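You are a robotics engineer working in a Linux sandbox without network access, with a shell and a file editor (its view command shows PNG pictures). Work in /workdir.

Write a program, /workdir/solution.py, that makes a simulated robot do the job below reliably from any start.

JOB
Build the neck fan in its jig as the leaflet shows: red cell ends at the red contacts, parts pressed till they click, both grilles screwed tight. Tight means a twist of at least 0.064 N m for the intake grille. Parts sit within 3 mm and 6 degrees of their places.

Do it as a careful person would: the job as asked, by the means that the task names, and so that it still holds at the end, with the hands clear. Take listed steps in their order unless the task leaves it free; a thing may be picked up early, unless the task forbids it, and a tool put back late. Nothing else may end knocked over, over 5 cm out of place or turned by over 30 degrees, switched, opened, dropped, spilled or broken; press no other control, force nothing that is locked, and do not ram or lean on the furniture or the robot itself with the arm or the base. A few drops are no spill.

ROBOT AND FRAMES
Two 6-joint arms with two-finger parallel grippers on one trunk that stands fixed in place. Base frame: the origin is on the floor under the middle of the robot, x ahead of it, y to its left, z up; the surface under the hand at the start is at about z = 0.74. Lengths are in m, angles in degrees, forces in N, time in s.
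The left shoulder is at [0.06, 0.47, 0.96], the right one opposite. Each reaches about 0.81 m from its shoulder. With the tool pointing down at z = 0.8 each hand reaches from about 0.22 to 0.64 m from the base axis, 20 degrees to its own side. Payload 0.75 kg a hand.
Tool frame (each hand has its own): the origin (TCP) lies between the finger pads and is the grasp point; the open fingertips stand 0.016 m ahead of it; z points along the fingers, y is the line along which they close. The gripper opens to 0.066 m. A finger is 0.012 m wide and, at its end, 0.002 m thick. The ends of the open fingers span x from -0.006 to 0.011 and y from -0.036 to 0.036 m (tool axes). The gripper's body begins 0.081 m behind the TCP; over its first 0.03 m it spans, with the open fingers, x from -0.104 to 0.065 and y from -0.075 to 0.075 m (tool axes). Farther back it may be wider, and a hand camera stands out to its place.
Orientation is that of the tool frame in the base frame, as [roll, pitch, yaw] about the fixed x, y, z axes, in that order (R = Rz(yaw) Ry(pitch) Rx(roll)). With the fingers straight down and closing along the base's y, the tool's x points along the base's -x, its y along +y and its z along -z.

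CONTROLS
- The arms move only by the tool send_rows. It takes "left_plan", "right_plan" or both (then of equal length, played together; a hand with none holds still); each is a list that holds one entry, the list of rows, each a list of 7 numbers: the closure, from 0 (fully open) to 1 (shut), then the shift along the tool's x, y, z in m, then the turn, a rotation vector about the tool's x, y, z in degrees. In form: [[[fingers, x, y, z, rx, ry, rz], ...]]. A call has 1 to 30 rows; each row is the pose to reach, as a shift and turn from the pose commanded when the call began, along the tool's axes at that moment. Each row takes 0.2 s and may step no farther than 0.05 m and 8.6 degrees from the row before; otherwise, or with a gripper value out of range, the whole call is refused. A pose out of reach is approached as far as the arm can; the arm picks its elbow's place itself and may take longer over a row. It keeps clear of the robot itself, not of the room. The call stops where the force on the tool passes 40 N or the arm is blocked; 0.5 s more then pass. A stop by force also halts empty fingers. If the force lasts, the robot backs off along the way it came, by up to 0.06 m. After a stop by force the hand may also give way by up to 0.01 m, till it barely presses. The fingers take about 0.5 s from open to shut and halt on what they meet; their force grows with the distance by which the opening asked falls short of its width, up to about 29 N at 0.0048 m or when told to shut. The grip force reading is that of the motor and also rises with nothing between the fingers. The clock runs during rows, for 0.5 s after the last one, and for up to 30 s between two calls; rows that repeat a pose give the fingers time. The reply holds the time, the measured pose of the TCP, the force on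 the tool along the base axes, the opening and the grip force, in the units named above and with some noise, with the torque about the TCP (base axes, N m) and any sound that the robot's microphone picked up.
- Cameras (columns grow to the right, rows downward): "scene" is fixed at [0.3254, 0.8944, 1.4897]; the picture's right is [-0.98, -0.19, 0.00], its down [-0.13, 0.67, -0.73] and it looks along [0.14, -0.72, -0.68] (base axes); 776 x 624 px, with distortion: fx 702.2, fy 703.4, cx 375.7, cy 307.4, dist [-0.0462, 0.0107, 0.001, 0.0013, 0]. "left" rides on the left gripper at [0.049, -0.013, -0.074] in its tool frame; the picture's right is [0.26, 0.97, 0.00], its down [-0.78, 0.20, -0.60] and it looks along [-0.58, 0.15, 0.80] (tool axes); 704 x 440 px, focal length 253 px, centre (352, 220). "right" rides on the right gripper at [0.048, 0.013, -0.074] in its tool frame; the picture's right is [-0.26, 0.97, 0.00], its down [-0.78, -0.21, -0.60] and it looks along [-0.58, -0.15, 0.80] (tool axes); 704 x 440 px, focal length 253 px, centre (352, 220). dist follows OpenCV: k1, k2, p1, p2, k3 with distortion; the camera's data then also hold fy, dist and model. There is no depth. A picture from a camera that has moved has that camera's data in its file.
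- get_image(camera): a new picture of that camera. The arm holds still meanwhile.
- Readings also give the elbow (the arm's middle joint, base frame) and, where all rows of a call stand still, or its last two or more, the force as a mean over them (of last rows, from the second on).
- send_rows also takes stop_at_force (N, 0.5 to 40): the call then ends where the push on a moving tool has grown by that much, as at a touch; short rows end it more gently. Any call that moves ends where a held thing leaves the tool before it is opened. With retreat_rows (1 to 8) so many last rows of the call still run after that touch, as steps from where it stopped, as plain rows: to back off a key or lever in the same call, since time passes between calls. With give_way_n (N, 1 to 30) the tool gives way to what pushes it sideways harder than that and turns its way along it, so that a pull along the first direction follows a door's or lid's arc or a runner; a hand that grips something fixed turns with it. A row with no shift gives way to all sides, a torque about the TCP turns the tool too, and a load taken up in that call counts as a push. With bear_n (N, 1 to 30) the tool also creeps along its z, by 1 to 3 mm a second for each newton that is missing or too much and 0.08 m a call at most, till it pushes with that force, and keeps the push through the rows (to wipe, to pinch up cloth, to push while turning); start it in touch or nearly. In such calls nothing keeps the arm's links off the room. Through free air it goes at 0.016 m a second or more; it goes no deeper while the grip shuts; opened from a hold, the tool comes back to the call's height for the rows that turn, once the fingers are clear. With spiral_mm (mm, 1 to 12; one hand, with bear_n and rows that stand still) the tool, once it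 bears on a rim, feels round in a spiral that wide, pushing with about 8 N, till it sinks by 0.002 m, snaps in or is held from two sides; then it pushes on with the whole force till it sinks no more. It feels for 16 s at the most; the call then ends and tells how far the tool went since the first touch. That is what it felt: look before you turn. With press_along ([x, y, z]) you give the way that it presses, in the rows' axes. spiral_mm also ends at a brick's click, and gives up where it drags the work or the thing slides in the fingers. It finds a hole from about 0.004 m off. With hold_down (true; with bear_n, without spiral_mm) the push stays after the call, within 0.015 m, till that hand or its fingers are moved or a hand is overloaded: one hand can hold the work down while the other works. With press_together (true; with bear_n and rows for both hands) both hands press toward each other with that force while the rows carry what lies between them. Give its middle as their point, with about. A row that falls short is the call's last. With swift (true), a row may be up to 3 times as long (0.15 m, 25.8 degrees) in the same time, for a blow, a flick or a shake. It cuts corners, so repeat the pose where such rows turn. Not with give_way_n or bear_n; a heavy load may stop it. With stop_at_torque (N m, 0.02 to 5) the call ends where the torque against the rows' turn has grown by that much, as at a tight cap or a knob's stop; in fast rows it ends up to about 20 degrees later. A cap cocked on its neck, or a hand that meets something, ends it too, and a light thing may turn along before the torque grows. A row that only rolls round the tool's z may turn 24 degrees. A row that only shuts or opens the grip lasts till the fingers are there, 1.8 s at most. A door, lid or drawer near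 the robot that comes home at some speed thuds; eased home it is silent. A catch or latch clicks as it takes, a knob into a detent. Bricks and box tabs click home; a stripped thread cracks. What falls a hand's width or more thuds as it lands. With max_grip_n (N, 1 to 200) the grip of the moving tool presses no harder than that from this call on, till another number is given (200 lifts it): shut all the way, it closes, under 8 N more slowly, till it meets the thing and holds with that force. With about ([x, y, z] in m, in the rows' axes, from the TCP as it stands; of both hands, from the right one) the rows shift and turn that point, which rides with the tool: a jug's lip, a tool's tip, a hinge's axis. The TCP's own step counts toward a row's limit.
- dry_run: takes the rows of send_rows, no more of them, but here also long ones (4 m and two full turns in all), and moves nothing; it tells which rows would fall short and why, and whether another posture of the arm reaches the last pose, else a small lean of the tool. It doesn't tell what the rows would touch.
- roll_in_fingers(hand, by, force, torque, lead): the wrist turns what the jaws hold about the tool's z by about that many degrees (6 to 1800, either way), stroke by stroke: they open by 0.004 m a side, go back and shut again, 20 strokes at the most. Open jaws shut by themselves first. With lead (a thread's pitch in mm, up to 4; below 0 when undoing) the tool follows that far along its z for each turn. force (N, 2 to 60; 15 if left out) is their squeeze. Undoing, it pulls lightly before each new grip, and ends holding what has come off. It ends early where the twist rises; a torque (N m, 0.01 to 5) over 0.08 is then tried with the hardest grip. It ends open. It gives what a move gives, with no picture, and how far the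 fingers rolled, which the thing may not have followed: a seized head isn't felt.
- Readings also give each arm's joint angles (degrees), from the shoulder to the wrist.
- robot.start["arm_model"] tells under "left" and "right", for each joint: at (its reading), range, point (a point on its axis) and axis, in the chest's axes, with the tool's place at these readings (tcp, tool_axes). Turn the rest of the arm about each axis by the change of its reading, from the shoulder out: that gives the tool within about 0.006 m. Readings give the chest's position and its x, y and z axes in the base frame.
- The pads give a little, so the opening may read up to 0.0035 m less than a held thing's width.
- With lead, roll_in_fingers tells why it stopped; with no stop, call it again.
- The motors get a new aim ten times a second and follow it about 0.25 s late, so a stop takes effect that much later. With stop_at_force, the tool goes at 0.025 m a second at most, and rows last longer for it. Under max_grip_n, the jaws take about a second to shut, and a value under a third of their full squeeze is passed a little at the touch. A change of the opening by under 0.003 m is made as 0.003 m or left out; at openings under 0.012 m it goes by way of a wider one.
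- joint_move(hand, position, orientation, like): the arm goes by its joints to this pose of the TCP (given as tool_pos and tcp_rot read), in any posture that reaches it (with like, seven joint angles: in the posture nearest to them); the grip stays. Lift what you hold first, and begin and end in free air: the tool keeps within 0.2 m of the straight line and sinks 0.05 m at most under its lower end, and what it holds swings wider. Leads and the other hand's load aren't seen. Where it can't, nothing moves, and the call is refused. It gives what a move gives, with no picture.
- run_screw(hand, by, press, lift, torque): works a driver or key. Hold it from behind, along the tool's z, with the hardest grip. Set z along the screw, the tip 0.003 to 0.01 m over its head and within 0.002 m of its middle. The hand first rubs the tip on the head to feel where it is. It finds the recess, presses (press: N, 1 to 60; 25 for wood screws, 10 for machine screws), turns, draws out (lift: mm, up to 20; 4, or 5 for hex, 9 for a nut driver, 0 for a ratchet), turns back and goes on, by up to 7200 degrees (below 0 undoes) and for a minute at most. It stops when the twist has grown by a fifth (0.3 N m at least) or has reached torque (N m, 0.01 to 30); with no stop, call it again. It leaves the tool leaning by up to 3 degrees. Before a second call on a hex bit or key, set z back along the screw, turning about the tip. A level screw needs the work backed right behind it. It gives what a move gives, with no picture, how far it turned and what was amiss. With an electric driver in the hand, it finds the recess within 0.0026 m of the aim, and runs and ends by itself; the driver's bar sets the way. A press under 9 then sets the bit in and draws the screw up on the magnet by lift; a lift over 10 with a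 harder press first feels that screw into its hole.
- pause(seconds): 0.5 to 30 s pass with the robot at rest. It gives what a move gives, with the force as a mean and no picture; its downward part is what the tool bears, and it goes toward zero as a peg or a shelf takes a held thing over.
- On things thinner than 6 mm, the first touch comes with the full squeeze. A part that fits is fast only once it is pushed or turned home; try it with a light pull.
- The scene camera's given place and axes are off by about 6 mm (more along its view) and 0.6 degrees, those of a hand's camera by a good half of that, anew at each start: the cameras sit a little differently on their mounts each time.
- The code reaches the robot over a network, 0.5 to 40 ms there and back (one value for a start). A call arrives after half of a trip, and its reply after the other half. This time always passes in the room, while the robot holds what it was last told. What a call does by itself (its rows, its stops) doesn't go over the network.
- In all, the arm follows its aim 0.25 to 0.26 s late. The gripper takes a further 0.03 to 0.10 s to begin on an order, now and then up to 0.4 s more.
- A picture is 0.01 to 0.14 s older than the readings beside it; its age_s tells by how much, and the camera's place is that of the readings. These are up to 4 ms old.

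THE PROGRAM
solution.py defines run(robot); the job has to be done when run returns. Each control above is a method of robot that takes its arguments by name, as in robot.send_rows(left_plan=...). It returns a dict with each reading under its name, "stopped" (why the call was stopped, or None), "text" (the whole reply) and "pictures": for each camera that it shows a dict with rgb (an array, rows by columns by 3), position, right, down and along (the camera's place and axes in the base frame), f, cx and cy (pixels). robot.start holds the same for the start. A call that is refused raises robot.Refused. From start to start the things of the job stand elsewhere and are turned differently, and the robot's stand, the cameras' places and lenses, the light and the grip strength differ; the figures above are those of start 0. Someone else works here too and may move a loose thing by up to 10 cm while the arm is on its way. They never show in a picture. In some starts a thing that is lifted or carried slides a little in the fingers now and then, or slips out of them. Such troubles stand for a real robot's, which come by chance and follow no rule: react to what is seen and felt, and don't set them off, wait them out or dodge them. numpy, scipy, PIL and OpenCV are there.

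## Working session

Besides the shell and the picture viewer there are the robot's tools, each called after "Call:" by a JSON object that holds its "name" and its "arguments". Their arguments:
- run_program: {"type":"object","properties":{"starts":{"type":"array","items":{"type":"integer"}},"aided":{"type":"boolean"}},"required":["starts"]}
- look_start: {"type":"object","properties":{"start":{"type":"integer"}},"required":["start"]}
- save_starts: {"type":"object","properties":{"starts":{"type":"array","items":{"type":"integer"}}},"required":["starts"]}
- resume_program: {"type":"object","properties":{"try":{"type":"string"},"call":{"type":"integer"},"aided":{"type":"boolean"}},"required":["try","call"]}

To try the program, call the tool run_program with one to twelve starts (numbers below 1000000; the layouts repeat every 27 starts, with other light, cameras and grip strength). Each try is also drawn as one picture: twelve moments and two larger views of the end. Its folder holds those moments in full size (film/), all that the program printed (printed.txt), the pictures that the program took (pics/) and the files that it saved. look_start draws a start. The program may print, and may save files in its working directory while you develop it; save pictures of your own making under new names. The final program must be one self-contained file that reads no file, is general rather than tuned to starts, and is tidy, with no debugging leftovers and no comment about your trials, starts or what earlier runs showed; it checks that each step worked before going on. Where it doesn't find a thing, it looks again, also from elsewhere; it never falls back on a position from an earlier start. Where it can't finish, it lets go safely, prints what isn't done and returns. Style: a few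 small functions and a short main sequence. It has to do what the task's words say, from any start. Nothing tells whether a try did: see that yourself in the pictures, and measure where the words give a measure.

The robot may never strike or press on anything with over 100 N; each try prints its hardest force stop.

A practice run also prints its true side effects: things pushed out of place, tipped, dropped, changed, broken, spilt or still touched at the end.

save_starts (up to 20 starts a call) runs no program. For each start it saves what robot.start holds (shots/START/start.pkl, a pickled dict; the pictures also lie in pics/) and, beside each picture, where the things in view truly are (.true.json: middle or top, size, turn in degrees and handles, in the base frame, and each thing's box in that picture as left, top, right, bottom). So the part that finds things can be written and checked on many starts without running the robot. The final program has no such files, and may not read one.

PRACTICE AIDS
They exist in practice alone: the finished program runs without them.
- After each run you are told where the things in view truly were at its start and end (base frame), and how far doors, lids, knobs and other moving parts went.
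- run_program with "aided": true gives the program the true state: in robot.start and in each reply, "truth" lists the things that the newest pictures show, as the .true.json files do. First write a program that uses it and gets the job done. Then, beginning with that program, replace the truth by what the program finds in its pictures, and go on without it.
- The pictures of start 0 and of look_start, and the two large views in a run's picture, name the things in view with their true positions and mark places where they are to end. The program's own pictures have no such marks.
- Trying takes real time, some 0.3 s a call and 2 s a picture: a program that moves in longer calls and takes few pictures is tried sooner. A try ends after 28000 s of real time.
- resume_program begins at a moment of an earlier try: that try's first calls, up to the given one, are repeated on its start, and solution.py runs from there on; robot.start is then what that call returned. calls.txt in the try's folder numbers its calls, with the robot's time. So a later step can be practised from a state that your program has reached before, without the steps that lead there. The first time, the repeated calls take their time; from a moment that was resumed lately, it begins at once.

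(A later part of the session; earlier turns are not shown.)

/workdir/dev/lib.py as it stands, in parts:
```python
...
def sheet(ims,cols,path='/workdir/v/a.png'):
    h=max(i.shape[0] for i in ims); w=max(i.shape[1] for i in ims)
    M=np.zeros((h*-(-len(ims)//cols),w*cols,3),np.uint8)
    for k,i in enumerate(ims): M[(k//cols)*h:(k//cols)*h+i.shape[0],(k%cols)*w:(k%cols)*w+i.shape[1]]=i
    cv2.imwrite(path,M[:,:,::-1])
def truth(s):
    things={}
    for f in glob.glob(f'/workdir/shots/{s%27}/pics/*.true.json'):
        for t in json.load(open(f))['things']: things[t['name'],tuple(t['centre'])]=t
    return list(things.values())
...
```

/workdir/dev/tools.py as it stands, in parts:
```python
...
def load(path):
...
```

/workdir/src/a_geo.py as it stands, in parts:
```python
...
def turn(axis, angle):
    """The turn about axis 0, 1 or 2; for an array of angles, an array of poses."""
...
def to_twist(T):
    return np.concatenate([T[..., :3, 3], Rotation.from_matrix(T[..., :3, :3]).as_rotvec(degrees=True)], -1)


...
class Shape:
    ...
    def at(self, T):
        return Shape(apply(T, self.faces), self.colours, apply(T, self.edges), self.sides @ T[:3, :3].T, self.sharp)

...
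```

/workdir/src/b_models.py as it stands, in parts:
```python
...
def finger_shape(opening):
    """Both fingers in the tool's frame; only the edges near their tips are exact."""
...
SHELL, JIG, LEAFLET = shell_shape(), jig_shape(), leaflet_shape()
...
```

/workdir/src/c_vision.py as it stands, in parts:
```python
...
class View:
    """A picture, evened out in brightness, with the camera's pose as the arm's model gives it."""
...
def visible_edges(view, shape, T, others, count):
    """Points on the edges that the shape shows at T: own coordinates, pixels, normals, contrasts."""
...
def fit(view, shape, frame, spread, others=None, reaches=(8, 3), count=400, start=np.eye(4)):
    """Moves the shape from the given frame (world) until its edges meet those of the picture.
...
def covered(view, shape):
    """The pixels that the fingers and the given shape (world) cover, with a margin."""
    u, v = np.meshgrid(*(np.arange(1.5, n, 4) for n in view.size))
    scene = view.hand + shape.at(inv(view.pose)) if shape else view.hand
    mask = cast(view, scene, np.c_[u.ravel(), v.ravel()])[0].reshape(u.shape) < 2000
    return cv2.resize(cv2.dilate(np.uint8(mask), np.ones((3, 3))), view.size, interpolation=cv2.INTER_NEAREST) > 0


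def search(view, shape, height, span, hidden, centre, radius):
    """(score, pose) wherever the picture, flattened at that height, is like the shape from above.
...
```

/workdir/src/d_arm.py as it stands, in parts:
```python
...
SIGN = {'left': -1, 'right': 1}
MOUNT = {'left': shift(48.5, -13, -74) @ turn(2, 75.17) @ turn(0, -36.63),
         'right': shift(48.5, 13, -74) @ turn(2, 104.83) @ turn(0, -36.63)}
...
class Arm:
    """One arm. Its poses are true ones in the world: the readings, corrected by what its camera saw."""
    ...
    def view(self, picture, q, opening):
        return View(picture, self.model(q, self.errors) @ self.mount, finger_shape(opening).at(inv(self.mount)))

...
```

```bash
cd /workdir; cat src/c_vision.py src/d_arm.py dev/exp_survey.py dev/lib.py
```

```text
# ---------------------------------------------------------------- fitting shapes to pictures

class View:
    """A picture, evened out in brightness, with the camera's pose as the arm's model gives it."""

    def __init__(self, picture, pose, hand):
        rgb = picture['rgb'].astype(np.float32)
        green = rgb[..., 1][rgb[..., 1] > 1.25 * rgb[..., 0] + 5]
        self.rgb = rgb * (np.clip(TABLE[1] / np.median(green), 0.7, 1.5) if green.size > 5000 else 1)
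        self.f, self.centre = picture['f'], np.array([picture['cx'], picture['cy']]) - 0.5
        self.size, self.pose, self.hand = np.array(rgb.shape[1::-1]), pose, hand

    def project(self, points):
        return points[..., :2] / points[..., 2:] * self.f + self.centre

    def rays(self, uv):
        return np.concatenate([(uv - self.centre) / self.f, np.ones_like(uv[..., :1])], -1)

    def colours(self, uv):
        return cv2.remap(self.rgb, uv.astype(np.float32), None, cv2.INTER_LINEAR, borderMode=cv2.BORDER_REPLICATE)


def cast(view, scene, uv):
    """Depth and shaded colour that the scene (in the camera's frame) gives at these pixels."""
    A, B, C = scene.faces.transpose(1, 0, 2)
    volume, corners = (A * np.cross(B, C)).sum(1), view.project(scene.faces)
    aside = (corners.max(1) < uv.min(0)).any(1) | (corners.min(1) > uv.max(0)).any(1)
    ahead = scene.faces[:, :, 2] > 0
    front = np.flatnonzero((volume < 0) & ahead.any(1) & ~(aside & ahead.all(1)))
    A, B, C, volume = A[front], B[front], C[front], volume[front]
    walls = [np.cross(P, Q).T.astype(np.float32) for P, Q in ((A, B), (B, C), (C, A))]
    shade = 0.55 + 0.45 * np.clip(unit(np.cross(B - A, C - A)) @ view.pose[2, :3], -0.3, 1)
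    paint = np.r_[scene.colours[front] * shade[:, None], [TABLE]]
    rays, depth, face = view.rays(uv).astype(np.float32), np.full(len(uv), 2000.), np.full(len(uv), -1)
    for k in range(0, len(uv), 512):
        a, b, c = (rays[k:k + 512] @ wall for wall in walls)
        i, j = np.nonzero(np.maximum(np.maximum(a, b), c) <= 0)
        t = volume[j] / (a[i, j] + b[i, j] + c[i, j] - 1e-12)
        order = np.argsort(-t)
        depth[k + i[order]], face[k + i[order]] = t[order], j[order]
    return depth, paint[face]


def visible_edges(view, shape, T, others, count):
    """Points on the edges that the shape shows at T: own coordinates, pixels, normals, contrasts."""
    seen = shape.at(T)
    facing = (seen.sides * seen.edges[:, :1]).sum(2) < 0
    live = np.flatnonzero(np.where(seen.sharp, facing.any(1), facing[:, 0] != facing[:, 1]))
    a, b = shape.edges[live, 0], shape.edges[live, 1]
    length = norm(b - a, axis=1) * view.f / np.maximum(norm(seen.edges[live].mean(1), axis=1), 30)
    total = np.cumsum(length)
    marks = np.arange(0, total[-1], max(1.0, total[-1] / count))
    k = np.searchsorted(total, marks)
    own = a[k] + (b - a)[k] * ((total[k] - marks) / length[k])[:, None]
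    points = apply(T, own)
    uv = view.project(points)
    normal = unit((view.project(apply(T, own + 0.01 * unit(b - a)[k])) - uv)[:, ::-1] * [1, -1])
    ok = (points[:, 2] > 15) & (uv > 3).all(1) & (uv < view.size - 4).all(1)
    own, z, uv, normal = own[ok], points[ok, 2], uv[ok], normal[ok]
    if not ok.any():
        return own, uv, normal, own
    depth, paint = cast(view, seen + others if others else seen, np.r_[uv, uv + normal, uv - normal])
    depth, (_, outer, inner) = depth.reshape(3, -1), paint.reshape(3, -1, 3)
    ok = (depth[0] > z - 0.4) & (depth[1:].min(0) > z - 6) & (norm(outer - inner, axis=1) > 25)
    return own[ok], uv[ok], normal[ok], (outer - inner)[ok]


def colour_steps(view, uv, normal, contrast, reach):
    """Places and strengths of the steps along the normals whose colours change the expected way."""
    s = np.arange(-reach - 1, reach + 1.1, 0.5)
    grid, side = uv[:, None] + s[:, None] * normal[:, None], normal[:, None, ::-1] * [1, -1]
    line = sum(view.colours(grid + k * side) for k in (-1, 0, 1)) / 3
    slope = line[:, 3:] - line[:, :-3]
    along = (slope * unit(contrast)[:, None]).sum(2)
    power = along - 0.5 * np.sqrt(np.maximum((slope ** 2).sum(2) - along ** 2, 0))
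    a, b, c = power[:, :-2], power[:, 1:-1], power[:, 2:]
    peak = (b >= a) & (b > c) & (b > 5)
    strength = np.where(peak, b, 0)
    where = s[2:-3] + 0.25 + np.where(peak, 0.25 * (c - a) / (2 * b - a - c + 1e-6), 0)
    return where, strength / (strength.max(1, keepdims=True) + 20)


def nearest_step(where, strength, at, sigma):
    weight = strength ** 2 * np.exp(-0.5 * ((where - at[:, None]) / sigma) ** 2)
    total = weight.sum(1) + 1e-9
    return (weight * where).sum(1) / total - at, total / (total + 0.06)


def fit(view, shape, frame, spread, others=None, reaches=(8, 3), count=400, start=np.eye(4)):
    """Moves the shape from the given frame (world) until its edges meet those of the picture.

    spread holds the doubt in each of the frame's six freedoms; a seventh unknown is how far bright
    areas bleed into dark ones. Returns the new frame, the share of edges met and the covariance.
    """
    origin, move, bleed = inv(view.pose) @ frame, start, 0
    others = sum(S for S in (view.hand, others and others.at(inv(view.pose))) if S)
    info = prior = np.diag(1 / np.square([*spread, 0.3]))
    for reach in reaches:
        own, uv, normal, contrast = visible_edges(view, shape, origin @ move, others, count)
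        if len(own) < 12:
            return frame @ move, 0, inv(prior)[:6, :6]
        where, strength = colour_steps(view, uv, normal, contrast, reach)
        trust, darkward = np.minimum(norm(contrast, axis=1) / 120, 1), np.clip(contrast.sum(1) / -250, -1, 1)
        for sigma in np.geomspace(reach / 2, max(reach / 8, 0.6), 8):
            T = origin @ move
            points = apply(T, own)
            at = ((view.project(points) - uv) * normal).sum(1) + bleed * darkward
            miss, met = nearest_step(where, strength, at, sigma)
            pull = np.c_[normal, -(normal * points[:, :2]).sum(1) / points[:, 2]] * view.f / points[:, 2:] @ T[:3, :3]
            J = np.c_[pull, np.radians(np.cross(own, pull)), darkward]
            W = J.T * met * trust / sigma ** 2 * min(0.5, 100 / len(own))
            info = W @ J + prior
            step = np.linalg.solve(info, W @ miss - prior @ [*to_twist(move), bleed])
            move, bleed = move @ from_twist(step[:6]), bleed + step[6]
    return frame @ move, (met * trust).sum() / trust.sum(), inv(info)[:6, :6]


def covered(view, shape):
    """The pixels that the fingers and the given shape (world) cover, with a margin."""
    u, v = np.meshgrid(*(np.arange(1.5, n, 4) for n in view.size))
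    scene = view.hand + shape.at(inv(view.pose)) if shape else view.hand
    mask = cast(view, scene, np.c_[u.ravel(), v.ravel()])[0].reshape(u.shape) < 2000
    return cv2.resize(cv2.dilate(np.uint8(mask), np.ones((3, 3))), view.size, interpolation=cv2.INTER_NEAREST) > 0


def search(view, shape, height, span, hidden, centre, radius):
    """(score, pose) wherever the picture, flattened at that height, is like the shape from above.

    span is the angle after which the shape looks the same again, 0 for a round one.
    """
    points = shape.faces.reshape(-1, 3)[:, :2]
    low, high = points.min(0) - 5, points.max(0) + 5
    cell = np.clip(max(high - low) / 60, 1.25, 4)
    count = np.ceil((high - low) / cell).astype(int)
    template = cv2.resize(from_above(shape, low, low + count * cell, cell / 3)[1].copy(), count, interpolation=cv2.INTER_AREA)
    image = np.where(hidden[..., None], np.float32(TABLE), view.rgb)
    half = int((radius + max(high - low) / 2) / cell)
    grain = np.float32(np.indices((2 * half, 2 * half, 3)).sum(0) % 2 * 16 - 8)
    K = np.array([[view.f, 0, view.centre[0]], [0, view.f, view.centre[1]], [0, 0, 1]])
    found = []
    for yaw in np.arange(0, max(span, 1), np.clip(1100 / max(high - low), 6, 20)):
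        plane = shift(*centre) @ turn(2, yaw) @ shift(-half * cell, -half * cell)
        H = K @ (inv(view.pose) @ plane @ shift(z=height))[:3, [0, 1, 3]] * [cell, cell, 1]
        flat = cv2.warpPerspective(image, H, (2 * half, 2 * half), flags=cv2.INTER_LINEAR | cv2.WARP_INVERSE_MAP, borderValue=TABLE)
        score = cv2.matchTemplate(flat + grain, template, cv2.TM_CCOEFF_NORMED)
        for j, i in np.argwhere((score > 0.4) & (score >= cv2.dilate(score, np.ones((15, 15))))):
            found.append((score[j, i], plane @ shift(*((np.array([i, j]) - 0.5) * cell - low))))
    best = []
    for score, pose in sorted(found, key=lambda item: -item[0]):
        if len(best) < 4 and all(apart(pose, other) > 20 for _, other in best):
            best.append((score, pose))
    return best


# ---------------------------------------------------------------- the arms

SIGN = {'left': -1, 'right': 1}
MOUNT = {'left': shift(48.5, -13, -74) @ turn(2, 75.17) @ turn(0, -36.63),
         'right': shift(48.5, 13, -74) @ turn(2, 104.83) @ turn(0, -36.63)}
DOWN = turn(1, 180)
TABLE_Z = 740
LOWEST, HIGHEST = np.array([-170, -100, 20, -170, 12, -168]), np.array([170, 66, 170, 170, 122, 168])


def forward(side, q):
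    """The tool's pose for six joint angles."""
    s = SIGN[side]
    arm = shift(60, -470 * s, 220) @ turn(2, s * q[0]) @ turn(1, q[1]) @ shift(60, 0, 300) @ turn(1, q[2] - 90)
    return arm @ shift(300) @ turn(0, s * q[3]) @ turn(1, q[4]) @ turn(0, s * q[5]) @ shift(199.7) @ turn(1, 90)


def inverse(side, T):
    """The joint angles for a pose or an array of poses; beyond its reach the elbow's angle is 11."""
    s, upper = SIGN[side], np.hypot(60, 300)
    x, y, z = np.moveaxis(T[..., :3, 3] - 199.7 * T[..., :3, 2] - [60, -470 * s, 220], -1, 0)
    bend = np.arccos(np.clip((x * x + y * y + z * z - upper ** 2 - 300 ** 2) / (600 * upper), -1, 1))
    swing, crank = np.degrees(np.arctan2(y, x)), np.degrees(np.arctan(0.2))
    lift = np.degrees(np.arctan2(np.hypot(x, y), z) - np.arctan2(300 * np.sin(bend), upper + 300 * np.cos(bend))) - crank
    elbow = np.degrees(bend) + crank
    W = turn(1, 90 - lift - elbow) @ turn(2, -swing) @ T @ turn(1, -90)
    wrist = np.degrees([s * np.arctan2(W[..., 1, 0], -W[..., 2, 0]), np.arccos(np.clip(W[..., 0, 0], -1, 1)),
                        s * np.arctan2(W[..., 0, 1], W[..., 0, 2])])
    return np.stack([s * swing, lift, elbow, *wrist], -1)


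class Arm:
    """One arm. Its poses are true ones in the world: the readings, corrected by what its camera saw."""

    DOUBT = np.array([1, 1.5, 1.5, 2.5, 2.5, 2.5, 30, 30, 2, 0.2, 0.2, 5, 0.5, 0.5, 0.5, 0.2, 0.2, 0.2])

    def __init__(self, robot, side):
        self.robot, self.side, self.closure, self.load = robot, side, 0.0, None
        self.mount, self.stand, self.errors, self.sightings = MOUNT[side], np.eye(4), np.zeros(18), []
        self.read(robot.start)

    def read(self, reply):
        T = shift(*np.multiply(reply[self.side + '_tool_pos'], 1000) - [0, 0, TABLE_Z])
        T[:3, :3] = Rotation.from_euler('xyz', reply[self.side + '_tcp_rot'], degrees=True).as_matrix()
        self.q, self.opening = inverse(self.side, T), 1000 * reply[self.side + '_gripper_width']
        self.force, self.reply = np.array(reply[self.side + '_force']), reply

    def model(self, q, errors):
        """The errors are six joint offsets, a twist of the arm's stand and a twist of its hand."""
        return from_twist(errors[6:12]) @ self.stand @ forward(self.side, (q + errors[:6]).T) @ from_twist(errors[12:])

    @property
    def tool(self):
        return self.model(self.q, self.errors)

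    def joints(self, T):
        before, after = from_twist(self.errors[6:12]) @ self.stand, from_twist(self.errors[12:])
        return inverse(self.side, inv(before) @ T @ inv(after)) - self.errors[:6]

    def reaches(self, T):
        q = self.joints(T)
        return ((q > LOWEST) & (q < HIGHEST)).all(-1)

    def learn(self, q, camera, covariance):
        """Adds a measured camera pose and fits the arm's errors to all of them."""
        floor = np.diag(np.square([0.5, 0.5, 0.5, 0.15, 0.15, 0.15]))
        self.sightings.append((q, camera, np.linalg.cholesky(inv(4 * covariance + floor)).T))
        qs, cameras, weights = map(np.array, zip(*self.sightings))

        def misses(errors):
            miss = to_twist(cameras @ inv(self.model(qs, errors) @ self.mount))
            return np.r_[(weights @ miss[..., None]).ravel(), errors / self.DOUBT]
        self.errors = least_squares(misses, self.errors, loss='soft_l1', f_scale=2, xtol=1e-4, ftol=1e-4).x

    def view(self, picture, q, opening):
        return View(picture, self.model(q, self.errors) @ self.mount, finger_shape(opening).at(inv(self.mount)))

    def photograph(self):
        return self.robot.get_image(camera=self.side)['pictures'][self.side], self.q, self.opening

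    def aim(self, target, distance, yaw, tilt):
        """The tool pose from which the target shows in the clear upper part of the picture."""
        T = turn(2, yaw) @ turn(1, -tilt) @ DOWN
        return shift(*(target - apply(T @ self.mount, distance * unit(np.array([0, -0.4, 1]))))) @ T

    def rows(self, moves, **options):
        plan = [[self.closure, *(np.divide(move, [1000, 1000, 1000, 1, 1, 1])).tolist()] for move in moves]
        self.read(self.robot.send_rows(**{self.side + '_plan': [plan]}, **options))

    def swing(self, T):
        """Goes to a pose by the joints, through free air."""
        q = self.joints(T)
        goal = forward(self.side, q)
        self.read(self.robot.joint_move(hand=self.side, position=((goal[:3, 3] + [0, 0, TABLE_Z]) / 1000).tolist(),
                                        orientation=Rotation.from_matrix(goal[:3, :3]).as_euler('xyz', degrees=True).tolist(),
                                        like=np.insert(q, 2, 0).tolist()))

    def step(self, T, pace=12, **options):
        """Adds the straight way from where the tool is to T to the commanded pose."""
        move = to_twist(inv(forward(self.side, self.q)) @ forward(self.side, self.joints(T)))
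        count = min(int(max(norm(move[:3]) / pace, norm(move[3:]) / 4)) + 1, 30)
        self.rows(np.linspace(0, move, count + 1)[1:], **options)
import pickle
def run(robot):
    out=[]; arms=[Arm(robot,s) for s in SIGN]
    for arm in arms: arm.swing(shift(280,-400*SIGN[arm.side],240)@DOWN)
    for arm in arms:
        s=-SIGN[arm.side]; arm.start=arm.photograph(); out.append((arm.side,*arm.start))
        for x,y,yaw,tilt in ((270,400,0,-10),(450,450,0,0),(640,430,0,15),(620,150,0,25),(450,130,0,10),(270,100,0,-5)):
            T=arm.aim(np.array([x,s*y+60*(y>0),0]),310,yaw,tilt)
            print(arm.side,x,y,arm.joints(T).round(),T[:3,3].round())
            if arm.reaches(T): arm.swing(T); out.append((arm.side,*arm.photograph()))
        arm.swing(shift(280,400*s,240)@DOWN)
    pickle.dump(out,open('log.pkl','wb'))
import sys,pickle,json,glob,time
for _f in sorted(glob.glob('/workdir/src/[a-y]_*.py')): exec(compile(open(_f).read(),_f,'exec'))
np.set_printoptions(precision=2, suppress=True, linewidth=170)
def sheet(ims,cols,path='/workdir/v/a.png'):
    h=max(i.shape[0] for i in ims); w=max(i.shape[1] for i in ims)
    M=np.zeros((h*-(-len(ims)//cols),w*cols,3),np.uint8)
    for k,i in enumerate(ims): M[(k//cols)*h:(k//cols)*h+i.shape[0],(k%cols)*w:(k%cols)*w+i.shape[1]]=i
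    cv2.imwrite(path,M[:,:,::-1])
def truth(s):
    things={}
    for f in glob.glob(f'/workdir/shots/{s%27}/pics/*.true.json'):
        for t in json.load(open(f))['things']: things[t['name'],tuple(t['centre'])]=t
    return list(things.values())
def campose(p):
    T=shift(*(np.array(p['position'])*1000-[0,0,740])); T[:3,:3]=Rotation.from_matrix(np.c_[p['right'],p['down'],p['along']]).as_matrix(); return T
```

Call:
{"name": "run_program", "arguments": {"starts": [0,3,5,11,13,22]}}

```text
start 0: the program ran to its end; ended at 20 s after 30 calls; force stops 0; side effects: none; picture: runs/009_start0/film.png
truly, at the start (base frame, m): blower motor middle [0.441, -0.098, 0.745], turned -173.0 degrees; white impeller middle [0.315, 0.046, 0.749], turned -104.0 degrees; purple cell middle [0.327, 0.411, 0.754], turned -107.0 degrees; charge board middle [0.444, -0.025, 0.748], turned -7.0 degrees; socket cover middle [0.564, 0.391, 0.749], turned -77.0 degrees; intake grille middle [0.558, -0.009, 0.745], turned -96.0 degrees; blower motor middle [0.385, -0.108, 0.745], turned -4.0 degrees; white impeller middle [0.281, -0.102, 0.749], turned -135.0 degrees; purple cell middle [0.314, 0.369, 0.754], turned -107.0 degrees; switch board middle [0.361, 0.133, 0.749], turned 45.0 degrees; button cover middle [0.583, 0.501, 0.749], turned 90.0 degrees; intake grille middle [0.575, -0.114, 0.745], turned -137.0 degrees; orange button middle [0.351, -0.057, 0.745], turned 125.0 degrees; neck pad middle [0.665, -0.091, 0.747], turned 89.0 degrees; neck fan shell middle [0.503, 0.17, 0.765], turned -90.0 degrees; cell cradle middle [0.321, 0.391, 0.744], turned -107.0 degrees
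truly, at the end (base frame, m): blower motor middle [0.441, -0.098, 0.745], turned -173.0 degrees; white impeller middle [0.315, 0.046, 0.749], turned -104.0 degrees; purple cell middle [0.327, 0.411, 0.754], turned -107.0 degrees; charge board middle [0.444, -0.025, 0.748], turned -7.0 degrees; socket cover middle [0.564, 0.391, 0.749], turned -77.0 degrees; intake grille middle [0.558, -0.009, 0.745], turned -96.0 degrees; blower motor middle [0.385, -0.108, 0.745], turned -4.0 degrees; white impeller middle [0.281, -0.102, 0.749], turned -135.0 degrees; purple cell middle [0.314, 0.369, 0.754], turned -107.0 degrees; switch board middle [0.361, 0.133, 0.749], turned 45.0 degrees; button cover middle [0.583, 0.501, 0.749], turned 90.0 degrees; intake grille middle [0.575, -0.114, 0.745], turned -137.0 degrees; orange button middle [0.351, -0.057, 0.745], turned 125.0 degrees; neck pad middle [0.665, -0.091, 0.747], turned 89.0 degrees; cell cradle middle [0.321, 0.391, 0.744], turned -107.0 degrees; neck fan shell middle [0.503, 0.17, 0.765], turned -90.0 degrees
left 270 400 [  4. -16. 126.   1.  80.   4.] [281. 453. 227.]
left 450 450 [ -5.   3. 104.   0.  72.  -5.] [422. 503. 226.]
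left 640 430 [-2. 19. 87.  0. 59. -2.] [554. 483. 211.]
left 620 150 [ 37.  21.  90. -19.  51.  47.] [499. 203. 193.]
left 450 130 [45. 12. 95. -8. 66. 48.] [383. 183. 217.]
left 270 100 [55.  7. 99.  4. 77. 54.] [262. 153. 227.]
right 270 400 [ 28. -10. 120.   5.  79.  27.] [ 281. -333.  227.]
right 450 450 [ 14.   5. 102.  -0.  73.  14.] [ 422. -383.  226.]
right 640 430 [14. 21. 83. -4. 61. 15.] [ 554. -363.  211.]
right 620 150 [ 48.  37.  62. -20.  65.  54.] [499. -83. 193.]
right 450 130 [55. 30. 67. -8. 77. 56.] [383. -63. 217.]
right 270 100 [63. 27. 69.  4. 86. 63.] [262. -33. 227.]

start 3: the program ran to its end; ended at 20 s after 30 calls; force stops 0; side effects: none; picture: runs/009_start3/film.png
truly, at the start (base frame, m): blower motor middle [0.435, -0.263, 0.745], turned 158.0 degrees; white impeller middle [0.391, -0.175, 0.749], turned -76.0 degrees; purple cell middle [0.374, 0.242, 0.754], turned -89.0 degrees; charge board middle [0.33, -0.105, 0.748], turned -72.0 degrees; socket cover middle [0.571, 0.208, 0.749], turned -93.0 degrees; intake grille middle [0.52, -0.198, 0.745], turned -75.0 degrees; blower motor middle [0.347, -0.231, 0.745], turned -94.0 degrees; white impeller middle [0.458, -0.325, 0.749], turned 17.0 degrees; purple cell middle [0.375, 0.198, 0.754], turned -89.0 degrees; switch board middle [0.372, 0.075, 0.746], turned 128.0 degrees; button cover middle [0.591, 0.342, 0.749], turned -107.0 degrees; intake grille middle [0.555, -0.338, 0.745], turned -82.0 degrees; orange button middle [0.359, 0.117, 0.745], turned -9.0 degrees; neck pad middle [0.655, -0.255, 0.747], turned -100.0 degrees; cell cradle middle [0.375, 0.221, 0.744], turned -89.0 degrees; neck fan shell middle [0.553, 0.02, 0.765], turned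 -90.0 degrees
truly, at the end (base frame, m): blower motor middle [0.435, -0.263, 0.745], turned 158.0 degrees; white impeller middle [0.391, -0.175, 0.749], turned -76.0 degrees; purple cell middle [0.374, 0.242, 0.754], turned -89.0 degrees; charge board middle [0.33, -0.105, 0.748], turned -72.0 degrees; socket cover middle [0.571, 0.208, 0.749], turned -93.0 degrees; intake grille middle [0.52, -0.198, 0.745], turned -75.0 degrees; blower motor middle [0.347, -0.231, 0.745], turned -94.0 degrees; white impeller middle [0.458, -0.325, 0.749], turned 17.0 degrees; purple cell middle [0.375, 0.198, 0.754], turned -89.0 degrees; switch board middle [0.372, 0.075, 0.746], turned 128.0 degrees; button cover middle [0.591, 0.342, 0.749], turned -107.0 degrees; intake grille middle [0.555, -0.338, 0.745], turned -82.0 degrees; orange button middle [0.359, 0.117, 0.745], turned -9.0 degrees; neck pad middle [0.655, -0.255, 0.747], turned -100.0 degrees; cell cradle middle [0.375, 0.221, 0.744], turned -89.0 degrees
left 270 400 [  4. -16. 126.   1.  80.   4.] [281. 453. 227.]
left 450 450 [ -5.   3. 104.   0.  72.  -5.] [422. 503. 226.]
left 640 430 [-2. 19. 87.  0. 59. -2.] [554. 483. 211.]
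left 620 150 [ 37.  21.  90. -19.  51.  47.] [499. 203. 193.]
left 450 130 [45. 12. 95. -8. 66. 48.] [383. 183. 217.]
left 270 100 [55.  7. 99.  4. 77. 54.] [262. 153. 227.]
right 270 400 [ 28. -10. 120.   5.  79.  27.] [ 281. -333.  227.]
right 450 450 [ 14.   5. 102.  -0.  73.  14.] [ 422. -383.  226.]
right 640 430 [14. 21. 83. -4. 61. 15.] [ 554. -363.  211.]
right 620 150 [ 48.  37.  62. -20.  65.  54.] [499. -83. 193.]
right 450 130 [55. 30. 67. -8. 77. 56.] [383. -63. 217.]
right 270 100 [63. 27. 69.  4. 86. 63.] [262. -33. 227.]

start 5: the program ran to its end; ended at 20 s after 30 calls; force stops 0; side effects: none; picture: runs/009_start5/film.png
truly, at the start (base frame, m): blower motor middle [0.544, -0.154, 0.745], turned -128.0 degrees; white impeller middle [0.314, 0.132, 0.749], turned -90.0 degrees; purple cell middle [0.383, 0.449, 0.754], turned -102.0 degrees; charge board middle [0.374, 0.345, 0.748], turned -30.0 degrees; socket cover middle [0.537, 0.35, 0.749], turned -90.0 degrees; intake grille middle [0.573, -0.005, 0.745], turned -119.0 degrees; blower motor middle [0.343, 0.077, 0.745], turned 8.0 degrees; white impeller middle [0.328, -0.024, 0.749], turned 166.0 degrees; purple cell middle [0.374, 0.406, 0.754], turned -102.0 degrees; switch board middle [0.347, 0.541, 0.746], turned 169.0 degrees; button cover middle [0.532, 0.578, 0.749], turned 21.0 degrees; intake grille middle [0.402, -0.033, 0.745], turned -73.0 degrees; orange button middle [0.263, -0.031, 0.745], turned 91.0 degrees; neck pad middle [0.645, -0.139, 0.747], turned -81.0 degrees; cell cradle middle [0.379, 0.429, 0.744], turned -102.0 degrees; neck fan shell middle [0.504, 0.17, 0.765], turned -90.0 degrees
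truly, at the end (base frame, m): blower motor middle [0.544, -0.154, 0.745], turned -128.0 degrees; white impeller middle [0.314, 0.132, 0.749], turned -90.0 degrees; purple cell middle [0.383, 0.449, 0.754], turned -102.0 degrees; charge board middle [0.374, 0.345, 0.748], turned -30.0 degrees; socket cover middle [0.537, 0.35, 0.749], turned -90.0 degrees; intake grille middle [0.573, -0.005, 0.745], turned -119.0 degrees; blower motor middle [0.343, 0.077, 0.745], turned 8.0 degrees; white impeller middle [0.328, -0.024, 0.749], turned 166.0 degrees; purple cell middle [0.374, 0.406, 0.754], turned -102.0 degrees; switch board middle [0.347, 0.541, 0.746], turned 169.0 degrees; button cover middle [0.532, 0.578, 0.749], turned 21.0 degrees; intake grille middle [0.402, -0.033, 0.745], turned -73.0 degrees; orange button middle [0.263, -0.031, 0.745], turned 91.0 degrees; neck pad middle [0.645, -0.139, 0.747], turned -81.0 degrees; cell cradle middle [0.379, 0.429, 0.744], turned -102.0 degrees; neck fan shell middle [0.504, 0.17, 0.765], turned -90.0 degrees
left 270 400 [  4. -16. 126.   1.  80.   4.] [281. 453. 227.]
left 450 450 [ -5.   3. 104.   0.  72.  -5.] [422. 503. 226.]
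left 640 430 [-2. 19. 87.  0. 59. -2.] [554. 483. 211.]
left 620 150 [ 37.  21.  90. -19.  51.  47.] [499. 203. 193.]
left 450 130 [45. 12. 95. -8. 66. 48.] [383. 183. 217.]
left 270 100 [55.  7. 99.  4. 77. 54.] [262. 153. 227.]
right 270 400 [ 28. -10. 120.   5.  79.  27.] [ 281. -333.  227.]
right 450 450 [ 14.   5. 102.  -0.  73.  14.] [ 422. -383.  226.]
right 640 430 [14. 21. 83. -4. 61. 15.] [ 554. -363.  211.]
right 620 150 [ 48.  37.  62. -20.  65.  54.] [499. -83. 193.]
right 450 130 [55. 30. 67. -8. 77. 56.] [383. -63. 217.]
right 270 100 [63. 27. 69.  4. 86. 63.] [262. -33. 227.]

start 11: the program ran to its end; ended at 21 s after 30 calls; force stops 0; side effects: none; picture: runs/009_start11/film.png
truly, at the start (base frame, m): blower motor middle [0.451, -0.348, 0.745], turned 171.0 degrees; white impeller middle [0.528, -0.122, 0.749], turned -9.0 degrees; purple cell middle [0.419, 0.236, 0.754], turned -107.0 degrees; charge board middle [0.411, -0.147, 0.748], turned 67.0 degrees; socket cover middle [0.635, 0.26, 0.749], turned -95.0 degrees; intake grille middle [0.629, -0.131, 0.745], turned -177.0 degrees; blower motor middle [0.472, -0.29, 0.745], turned 114.0 degrees; white impeller middle [0.435, -0.091, 0.749], turned 12.0 degrees; purple cell middle [0.406, 0.194, 0.754], turned -107.0 degrees; switch board middle [0.558, -0.192, 0.746], turned -79.0 degrees; button cover middle [0.562, 0.421, 0.749], turned -49.0 degrees; intake grille middle [0.646, -0.244, 0.745], turned -1.0 degrees; orange button middle [0.462, -0.232, 0.745], turned -42.0 degrees; neck pad middle [0.747, -0.239, 0.747], turned 93.0 degrees; cell cradle middle [0.413, 0.216, 0.744], turned -107.0 degrees; neck fan shell middle [0.603, 0.07, 0.765],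 turned -90.0 degrees
truly, at the end (base frame, m): blower motor middle [0.451, -0.348, 0.745], turned 171.0 degrees; white impeller middle [0.528, -0.122, 0.749], turned -9.0 degrees; purple cell middle [0.419, 0.236, 0.754], turned -107.0 degrees; charge board middle [0.411, -0.147, 0.748], turned 67.0 degrees; socket cover middle [0.635, 0.26, 0.749], turned -95.0 degrees; intake grille middle [0.629, -0.131, 0.745], turned -177.0 degrees; blower motor middle [0.472, -0.29, 0.745], turned 114.0 degrees; white impeller middle [0.435, -0.091, 0.749], turned 12.0 degrees; purple cell middle [0.406, 0.194, 0.754], turned -107.0 degrees; switch board middle [0.558, -0.192, 0.746], turned -79.0 degrees; button cover middle [0.562, 0.421, 0.749], turned -49.0 degrees; intake grille middle [0.646, -0.244, 0.745], turned -1.0 degrees; orange button middle [0.462, -0.232, 0.745], turned -42.0 degrees; neck pad middle [0.747, -0.239, 0.747], turned 93.0 degrees; cell cradle middle [0.413, 0.216, 0.744], turned -107.0 degrees
left 270 400 [  4. -16. 126.   1.  80.   4.] [281. 453. 227.]
left 450 450 [ -5.   3. 104.   0.  72.  -5.] [422. 503. 226.]
left 640 430 [-2. 19. 87.  0. 59. -2.] [554. 483. 211.]
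left 620 150 [ 37.  21.  90. -19.  51.  47.] [499. 203. 193.]
left 450 130 [45. 12. 95. -8. 66. 48.] [383. 183. 217.]
left 270 100 [55.  7. 99.  4. 77. 54.] [262. 153. 227.]
right 270 400 [ 28. -10. 120.   5.  79.  27.] [ 281. -333.  227.]
right 450 450 [ 14.   5. 102.  -0.  73.  14.] [ 422. -383.  226.]
right 640 430 [14. 21. 83. -4. 61. 15.] [ 554. -363.  211.]
right 620 150 [ 48.  37.  62. -20.  65.  54.] [499. -83. 193.]
right 450 130 [55. 30. 67. -8. 77. 56.] [383. -63. 217.]
right 270 100 [63. 27. 69.  4. 86. 63.] [262. -33. 227.]

start 13: the program ran to its end; ended at 21 s after 30 calls; force stops 0; side effects: none; picture: runs/009_start13/film.png
truly, at the start (base frame, m): blower motor middle [0.246, 0.238, 0.745], turned 23.0 degrees; white impeller middle [0.319, -0.229, 0.749], turned -20.0 degrees; purple cell middle [0.255, 0.341, 0.754], turned -83.0 degrees; charge board middle [0.35, 0.326, 0.748], turned 22.0 degrees; socket cover middle [0.546, 0.311, 0.749], turned -91.0 degrees; intake grille middle [0.431, -0.065, 0.745], turned -84.0 degrees; blower motor middle [0.293, -0.124, 0.745], turned -101.0 degrees; white impeller middle [0.491, -0.291, 0.749], turned 101.0 degrees; purple cell middle [0.261, 0.298, 0.754], turned -83.0 degrees; switch board middle [0.256, 0.059, 0.746], turned 155.0 degrees; button cover middle [0.407, 0.478, 0.749], turned -108.0 degrees; intake grille middle [0.358, -0.109, 0.745], turned -178.0 degrees; orange button middle [0.479, -0.211, 0.745], turned 138.0 degrees; neck pad middle [0.581, -0.149, 0.747], turned 72.0 degrees; neck fan shell middle [0.454, 0.12, 0.765], turned -90.0 degrees; cell cradle middle [0.258, 0.321, 0.744], turned -83.0 degrees
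truly, at the end (base frame, m): blower motor middle [0.246, 0.238, 0.745], turned 23.0 degrees; white impeller middle [0.319, -0.229, 0.749], turned -20.0 degrees; purple cell middle [0.255, 0.341, 0.754], turned -83.0 degrees; charge board middle [0.35, 0.326, 0.748], turned 22.0 degrees; socket cover middle [0.546, 0.311, 0.749], turned -91.0 degrees; intake grille middle [0.431, -0.065, 0.745], turned -84.0 degrees; blower motor middle [0.293, -0.124, 0.745], turned -101.0 degrees; white impeller middle [0.491, -0.291, 0.749], turned 101.0 degrees; purple cell middle [0.261, 0.298, 0.754], turned -83.0 degrees; switch board middle [0.256, 0.059, 0.746], turned 155.0 degrees; button cover middle [0.407, 0.478, 0.749], turned -108.0 degrees; intake grille middle [0.358, -0.109, 0.745], turned -178.0 degrees; orange button middle [0.479, -0.211, 0.745], turned 138.0 degrees; neck pad middle [0.581, -0.149, 0.747], turned 72.0 degrees; cell cradle middle [0.258, 0.321, 0.744], turned -83.0 degrees; neck fan shell middle [0.454, 0.12, 0.765], turned -90.0 degrees
left 270 400 [  4. -16. 126.   1.  80.   4.] [281. 453. 227.]
left 450 450 [ -5.   3. 104.   0.  72.  -5.] [422. 503. 226.]
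left 640 430 [-2. 19. 87.  0. 59. -2.] [554. 483. 211.]
left 620 150 [ 37.  21.  90. -19.  51.  47.] [499. 203. 193.]
left 450 130 [45. 12. 95. -8. 66. 48.] [383. 183. 217.]
left 270 100 [55.  7. 99.  4. 77. 54.] [262. 153. 227.]
right 270 400 [ 28. -10. 120.   5.  79.  27.] [ 281. -333.  227.]
right 450 450 [ 14.   5. 102.  -0.  73.  14.] [ 422. -383.  226.]
right 640 430 [14. 21. 83. -4. 61. 15.] [ 554. -363.  211.]
right 620 150 [ 48.  37.  62. -20.  65.  54.] [499. -83. 193.]
right 450 130 [55. 30. 67. -8. 77. 56.] [383. -63. 217.]
right 270 100 [63. 27. 69.  4. 86. 63.] [262. -33. 227.]

start 22: the program ran to its end; ended at 20 s after 30 calls; force stops 0; side effects: none; picture: runs/009_start22/film.png
truly, at the start (base frame, m): blower motor middle [0.433, 0.111, 0.745], turned 93.0 degrees; white impeller middle [0.516, -0.15, 0.749], turned -147.0 degrees; purple cell middle [0.432, 0.337, 0.754], turned -62.0 degrees; charge board middle [0.384, -0.017, 0.748], turned 8.0 degrees; socket cover middle [0.62, 0.31, 0.749], turned -90.0 degrees; intake grille middle [0.598, -0.1, 0.745], turned 172.0 degrees; blower motor middle [0.464, -0.046, 0.745], turned -80.0 degrees; white impeller middle [0.6, -0.032, 0.749], turned 86.0 degrees; purple cell middle [0.452, 0.298, 0.754], turned -62.0 degrees; switch board middle [0.426, -0.108, 0.746], turned 12.0 degrees; button cover middle [0.689, 0.447, 0.749], turned -152.0 degrees; intake grille middle [0.601, -0.303, 0.745], turned -173.0 degrees; orange button middle [0.399, 0.07, 0.745], turned 152.0 degrees; neck pad middle [0.69, -0.117, 0.747], turned -85.0 degrees; cell cradle middle [0.442, 0.319, 0.744], turned -62.0 degrees; neck fan shell middle [0.603, 0.12, 0.765], turned -90.0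 degrees
truly, at the end (base frame, m): blower motor middle [0.433, 0.111, 0.745], turned 93.0 degrees; white impeller middle [0.516, -0.15, 0.749], turned -147.0 degrees; purple cell middle [0.432, 0.337, 0.754], turned -62.0 degrees; socket cover middle [0.62, 0.31, 0.749], turned -90.0 degrees; intake grille middle [0.598, -0.1, 0.745], turned 172.0 degrees; white impeller middle [0.6, -0.032, 0.749], turned 86.0 degrees; purple cell middle [0.452, 0.298, 0.754], turned -62.0 degrees; switch board middle [0.426, -0.108, 0.746], turned 12.0 degrees; button cover middle [0.689, 0.447, 0.749], turned -152.0 degrees; intake grille middle [0.601, -0.303, 0.745], turned -173.0 degrees; orange button middle [0.399, 0.07, 0.745], turned 152.0 degrees; neck pad middle [0.69, -0.117, 0.747], turned -85.0 degrees; cell cradle middle [0.442, 0.319, 0.744], turned -62.0 degrees
left 270 400 [  4. -16. 126.   1.  80.   4.] [281. 453. 227.]
left 450 450 [ -5.   3. 104.   0.  72.  -5.] [422. 503. 226.]
left 640 430 [-2. 19. 87.  0. 59. -2.] [554. 483. 211.]
left 620 150 [ 37.  21.  90. -19.  51.  47.] [499. 203. 193.]
left 450 130 [45. 12. 95. -8. 66. 48.] [383. 183. 217.]
left 270 100 [55.  7. 99.  4. 77. 54.] [262. 153. 227.]
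right 270 400 [ 28. -10. 120.   5.  79.  27.] [ 281. -333.  227.]
right 450 450 [ 14.   5. 102.  -0.  73.  14.] [ 422. -383.  226.]
right 640 430 [14. 21. 83. -4. 61. 15.] [ 554. -363.  211.]
right 620 150 [ 48.  37.  62. -20.  65.  54.] [499. -83. 193.]
right 450 130 [55. 30. 67. -8. 77. 56.] [383. -63. 217.]
right 270 100 [63. 27. 69.  4. 86. 63.] [262. -33. 227.]
```

```bash
cd /workdir/dev; ls ../runs; cat > v1.py <<'E'
from lib import *
log=pickle.load(open(sys.argv[1]+'/log.pkl','rb'))
sheet([cv2.resize(p['rgb'],None,fx=.62,fy=.62,interpolation=cv2.INTER_AREA) for s,p,q,o in log],4)
E
python v1.py ../runs/009_start0
```

```text
003_start0
004_start8
005_start8
006_start17
007_start17
008_start1
009_start0
009_start11
009_start13
009_start22
009_start3
009_start5
```

View /workdir/v/a.png

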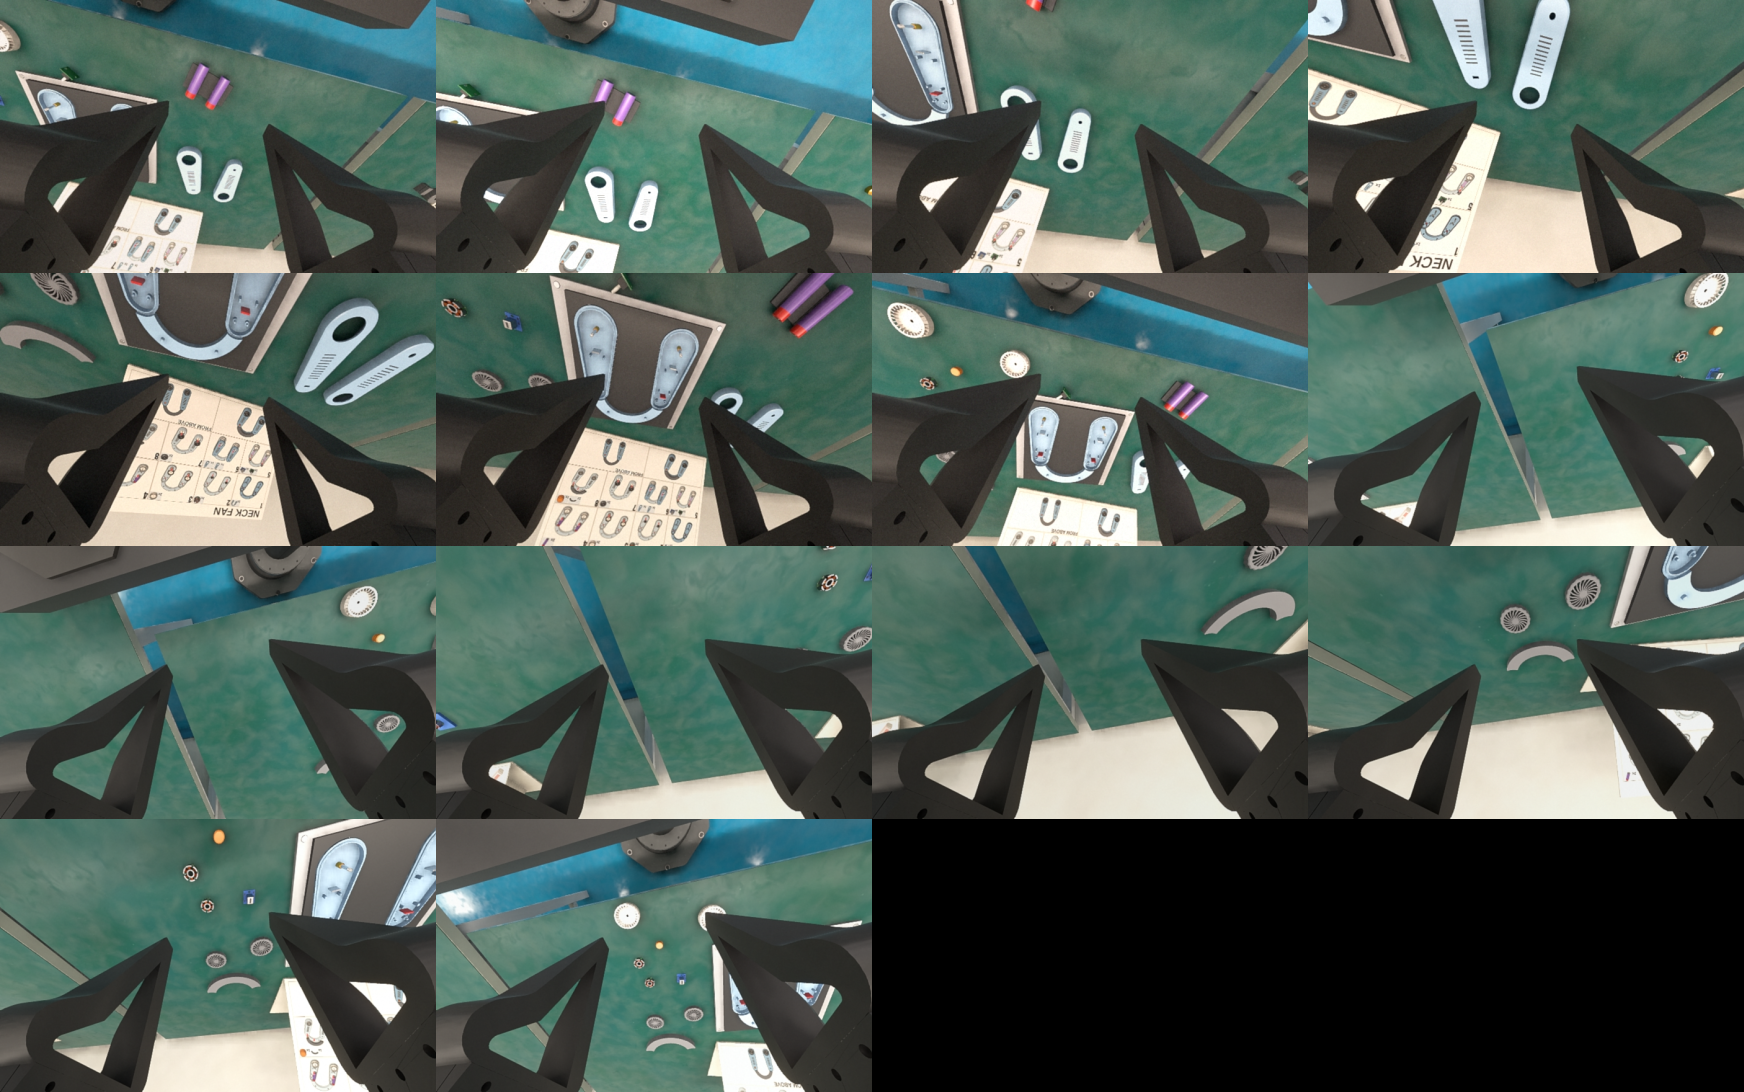

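```bash
cd /workdir/dev; cat >> lib.py <<'E'
def overlay(img,view,shape,frame,col=(255,0,255),others=None,z=1):
    T=inv(view.pose)@frame
    oth=sum(S for S in (view.hand, others and others.at(inv(view.pose))) if S)
    own,uv,n,c=visible_edges(view,shape,T,oth,1500)
    for p in uv: cv2.circle(img,tuple(np.int32((p+0.5)*z-0.5+0.5)),0,col,-1)
    return img
def mount_of(side,p,o):
    v=View(p,turn(0,180)@MOUNT[side],None)
    X,q,c=fit(v,finger_shape(o),turn(0,180),[3,3,3,.2,.2,.2],reaches=(30,10,4,3))
    return inv(X)@v.pose,q
class Fake:
    start={s+k:v for s in SIGN for k,v in {'_tool_pos':[.3,0,1],'_tcp_rot':[180,0,180],'_gripper_width':.066,'_force':[0,0,0]}.items()}
E
cat > t1.py <<'E'
from lib import *
for s in (0,3,5,11,13,22):
    log=pickle.load(open(f'../runs/009_start{s}/log.pkl','rb'))
    sh=[t for t in truth(s) if 'shell' in t['name']][0]; print('start',s,np.array(sh['centre'])*1000-[83.5,0,0])
    for side in SIGN:
        arm=Arm(Fake,side); L=[l[1:] for l in log if l[0]==side]
        arm.mount,q=mount_of(side,L[0][0],L[0][2]); print(side,'mount',q.round(2),to_twist(inv(MOUNT[side])@arm.mount))
        for k in (5,6):
            v=arm.view(*L[k]); t=time.time()
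            r=search(v,JIG+SHELL,15,360,covered(v,None),(420,50),220)
            print('  ',k,[(round(float(sc),2),to_twist(P)[[0,1,5]].round()) for sc,P in r],round(time.time()-t,1))
            if r:
                X,q,c=fit(v,JIG+SHELL,r[0][1],[20,20,10,4,4,4],reaches=(20,10,4,3),count=800); print('     ',q.round(2),to_twist(X))
E
python t1.py
```

```text
start 0 [419.5 170.  765. ]
left mount 0.89 [ 0.17 -5.21 -3.45 -0.15 -0.07  0.4 ]
   5 [(0.62, array([440., 166.,   0.])), (0.48, array([508., 166., 180.]))] 0.3
      0.87 [424.08 164.78   2.1   -0.62  -1.2    1.03]
   6 [(0.67, array([444., 170.,   0.])), (0.5, array([532., 170., 180.])), (0.4, array([446., 191., -12.]))] 0.3
      0.84 [422.59 168.33   3.18  -0.61  -1.04   1.22]
right mount 0.89 [-0.27 -1.05 -0.77  0.04  0.03 -0.16]
   5 [(0.41, array([432., 170.,   0.]))] 0.3
      0.86 [434.08 171.57   2.14  -0.4   -2.66  -1.09]
   6 [] 0.3
start 3 [469.5  20.  765. ]
left mount 0.88 [-0.96  1.43  3.68 -0.02 -0.01 -0.19]
   5 [(0.4, array([472.,  26.,   0.]))] 0.3
      0.79 [475.65  25.89  -1.49   2.79  -1.66  -1.21]
   6 [(0.42, array([504.,  22.,   0.]))] 0.3
      0.83 [476.42  24.55   6.37   2.15  -1.75  -1.3 ]
right mount 0.89 [-3.68  0.41  2.8   0.19 -0.14  0.16]
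   5 [(0.49, array([488.,  14.,   0.]))] 0.3
      0.85 [475.85  12.26  -2.46  -2.6   -1.67   0.94]
   6 [(0.64, array([504.,  18.,   0.])), (0.52, array([600.,  14., 180.]))] 0.3
      0.85 [478.15  14.43   1.28  -2.27  -2.03   1.03]
start 5 [420.5 170.  765. ]
left mount 0.86 [-3.66  1.81  0.35  0.26  0.1  -0.29]
   5 [(0.64, array([420., 178.,   0.])), (0.44, array([500., 178., 180.]))] 0.3
      0.84 [418.34 175.74  -0.39   0.57   0.45   1.89]
   6 [(0.69, array([428., 186.,   0.])), (0.49, array([488., 182., 180.])), (0.49, array([524., 182., 180.]))] 0.3
      0.81 [416.95 181.38   0.14   0.95   0.43   1.68]
right mount 0.88 [ 1.48  2.35 -2.7   0.17  0.01 -0.31]
   5 [] 0.3
   6 [] 0.3
start 11 [519.5  70.  765. ]
left mount 0.89 [-4.48  0.7   6.79 -0.27  0.37 -0.02]
   5 [(0.43, array([544.,  78.,   0.]))] 0.3
      0.84 [525.64  73.87   2.    -0.17  -0.38   2.61]
   6 [(0.53, array([544.,  86.,   0.]))] 0.3
      0.85 [524.89  81.77   1.39   0.42  -0.58   2.73]
right mount 0.89 [-1.06  1.31 -3.32  0.05  0.02  0.11]
   5 [(0.43, array([516.,  74.,   0.]))] 0.3
      0.85 [519.49  71.52   1.39   0.03  -0.05  -0.19]
   6 [(0.46, array([536.,  74.,   0.]))] 0.3
      0.86 [519.02  71.65   1.25   0.14  -0.03  -0.17]
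start 13 [370.5 120.  765. ]
left mount 0.9 [1.62 2.3  3.26 0.12 0.05 0.5 ]
   5 [(0.57, array([384., 110.,   0.])), (0.49, array([480., 110., 180.]))] 0.3
      0.88 [373.23 114.81   1.     0.29  -1.91  -2.43]
   6 [(0.49, array([400., 106.,   0.]))] 0.3
      0.88 [376.23 107.57   3.84  -0.46  -2.2   -2.11]
right mount 0.91 [-0.72  2.24 -2.62 -0.04  0.13 -0.34]
   5 [(0.44, array([392., 126.,   0.])), (0.42, array([500., 122., 180.]))] 0.3
      0.46 [386.07 125.84  -1.12   2.96   1.27   0.35]
   6 [] 0.3
start 22 [519.5 120.  765. ]
left mount 0.9 [-1.85  0.15  0.6   0.05 -0.02 -0.09]
   5 [(0.43, array([520., 118.,   0.]))] 0.3
      0.86 [520.66 119.15   1.81   0.31  -0.33   0.19]
   6 [(0.62, array([532., 122.,   0.])), (0.51, array([632., 118., 180.]))] 0.3
      0.86 [520.31 120.16   1.18   0.2   -0.27   0.23]
right mount 0.87 [ 0.38  2.56 -2.22  0.25 -0.23  0.09]
   5 [] 0.3
   6 [(0.44, array([508., 114.,   0.]))] 0.3
      0.82 [511.42 113.58  -3.29   0.41   2.27  -1.07]
```

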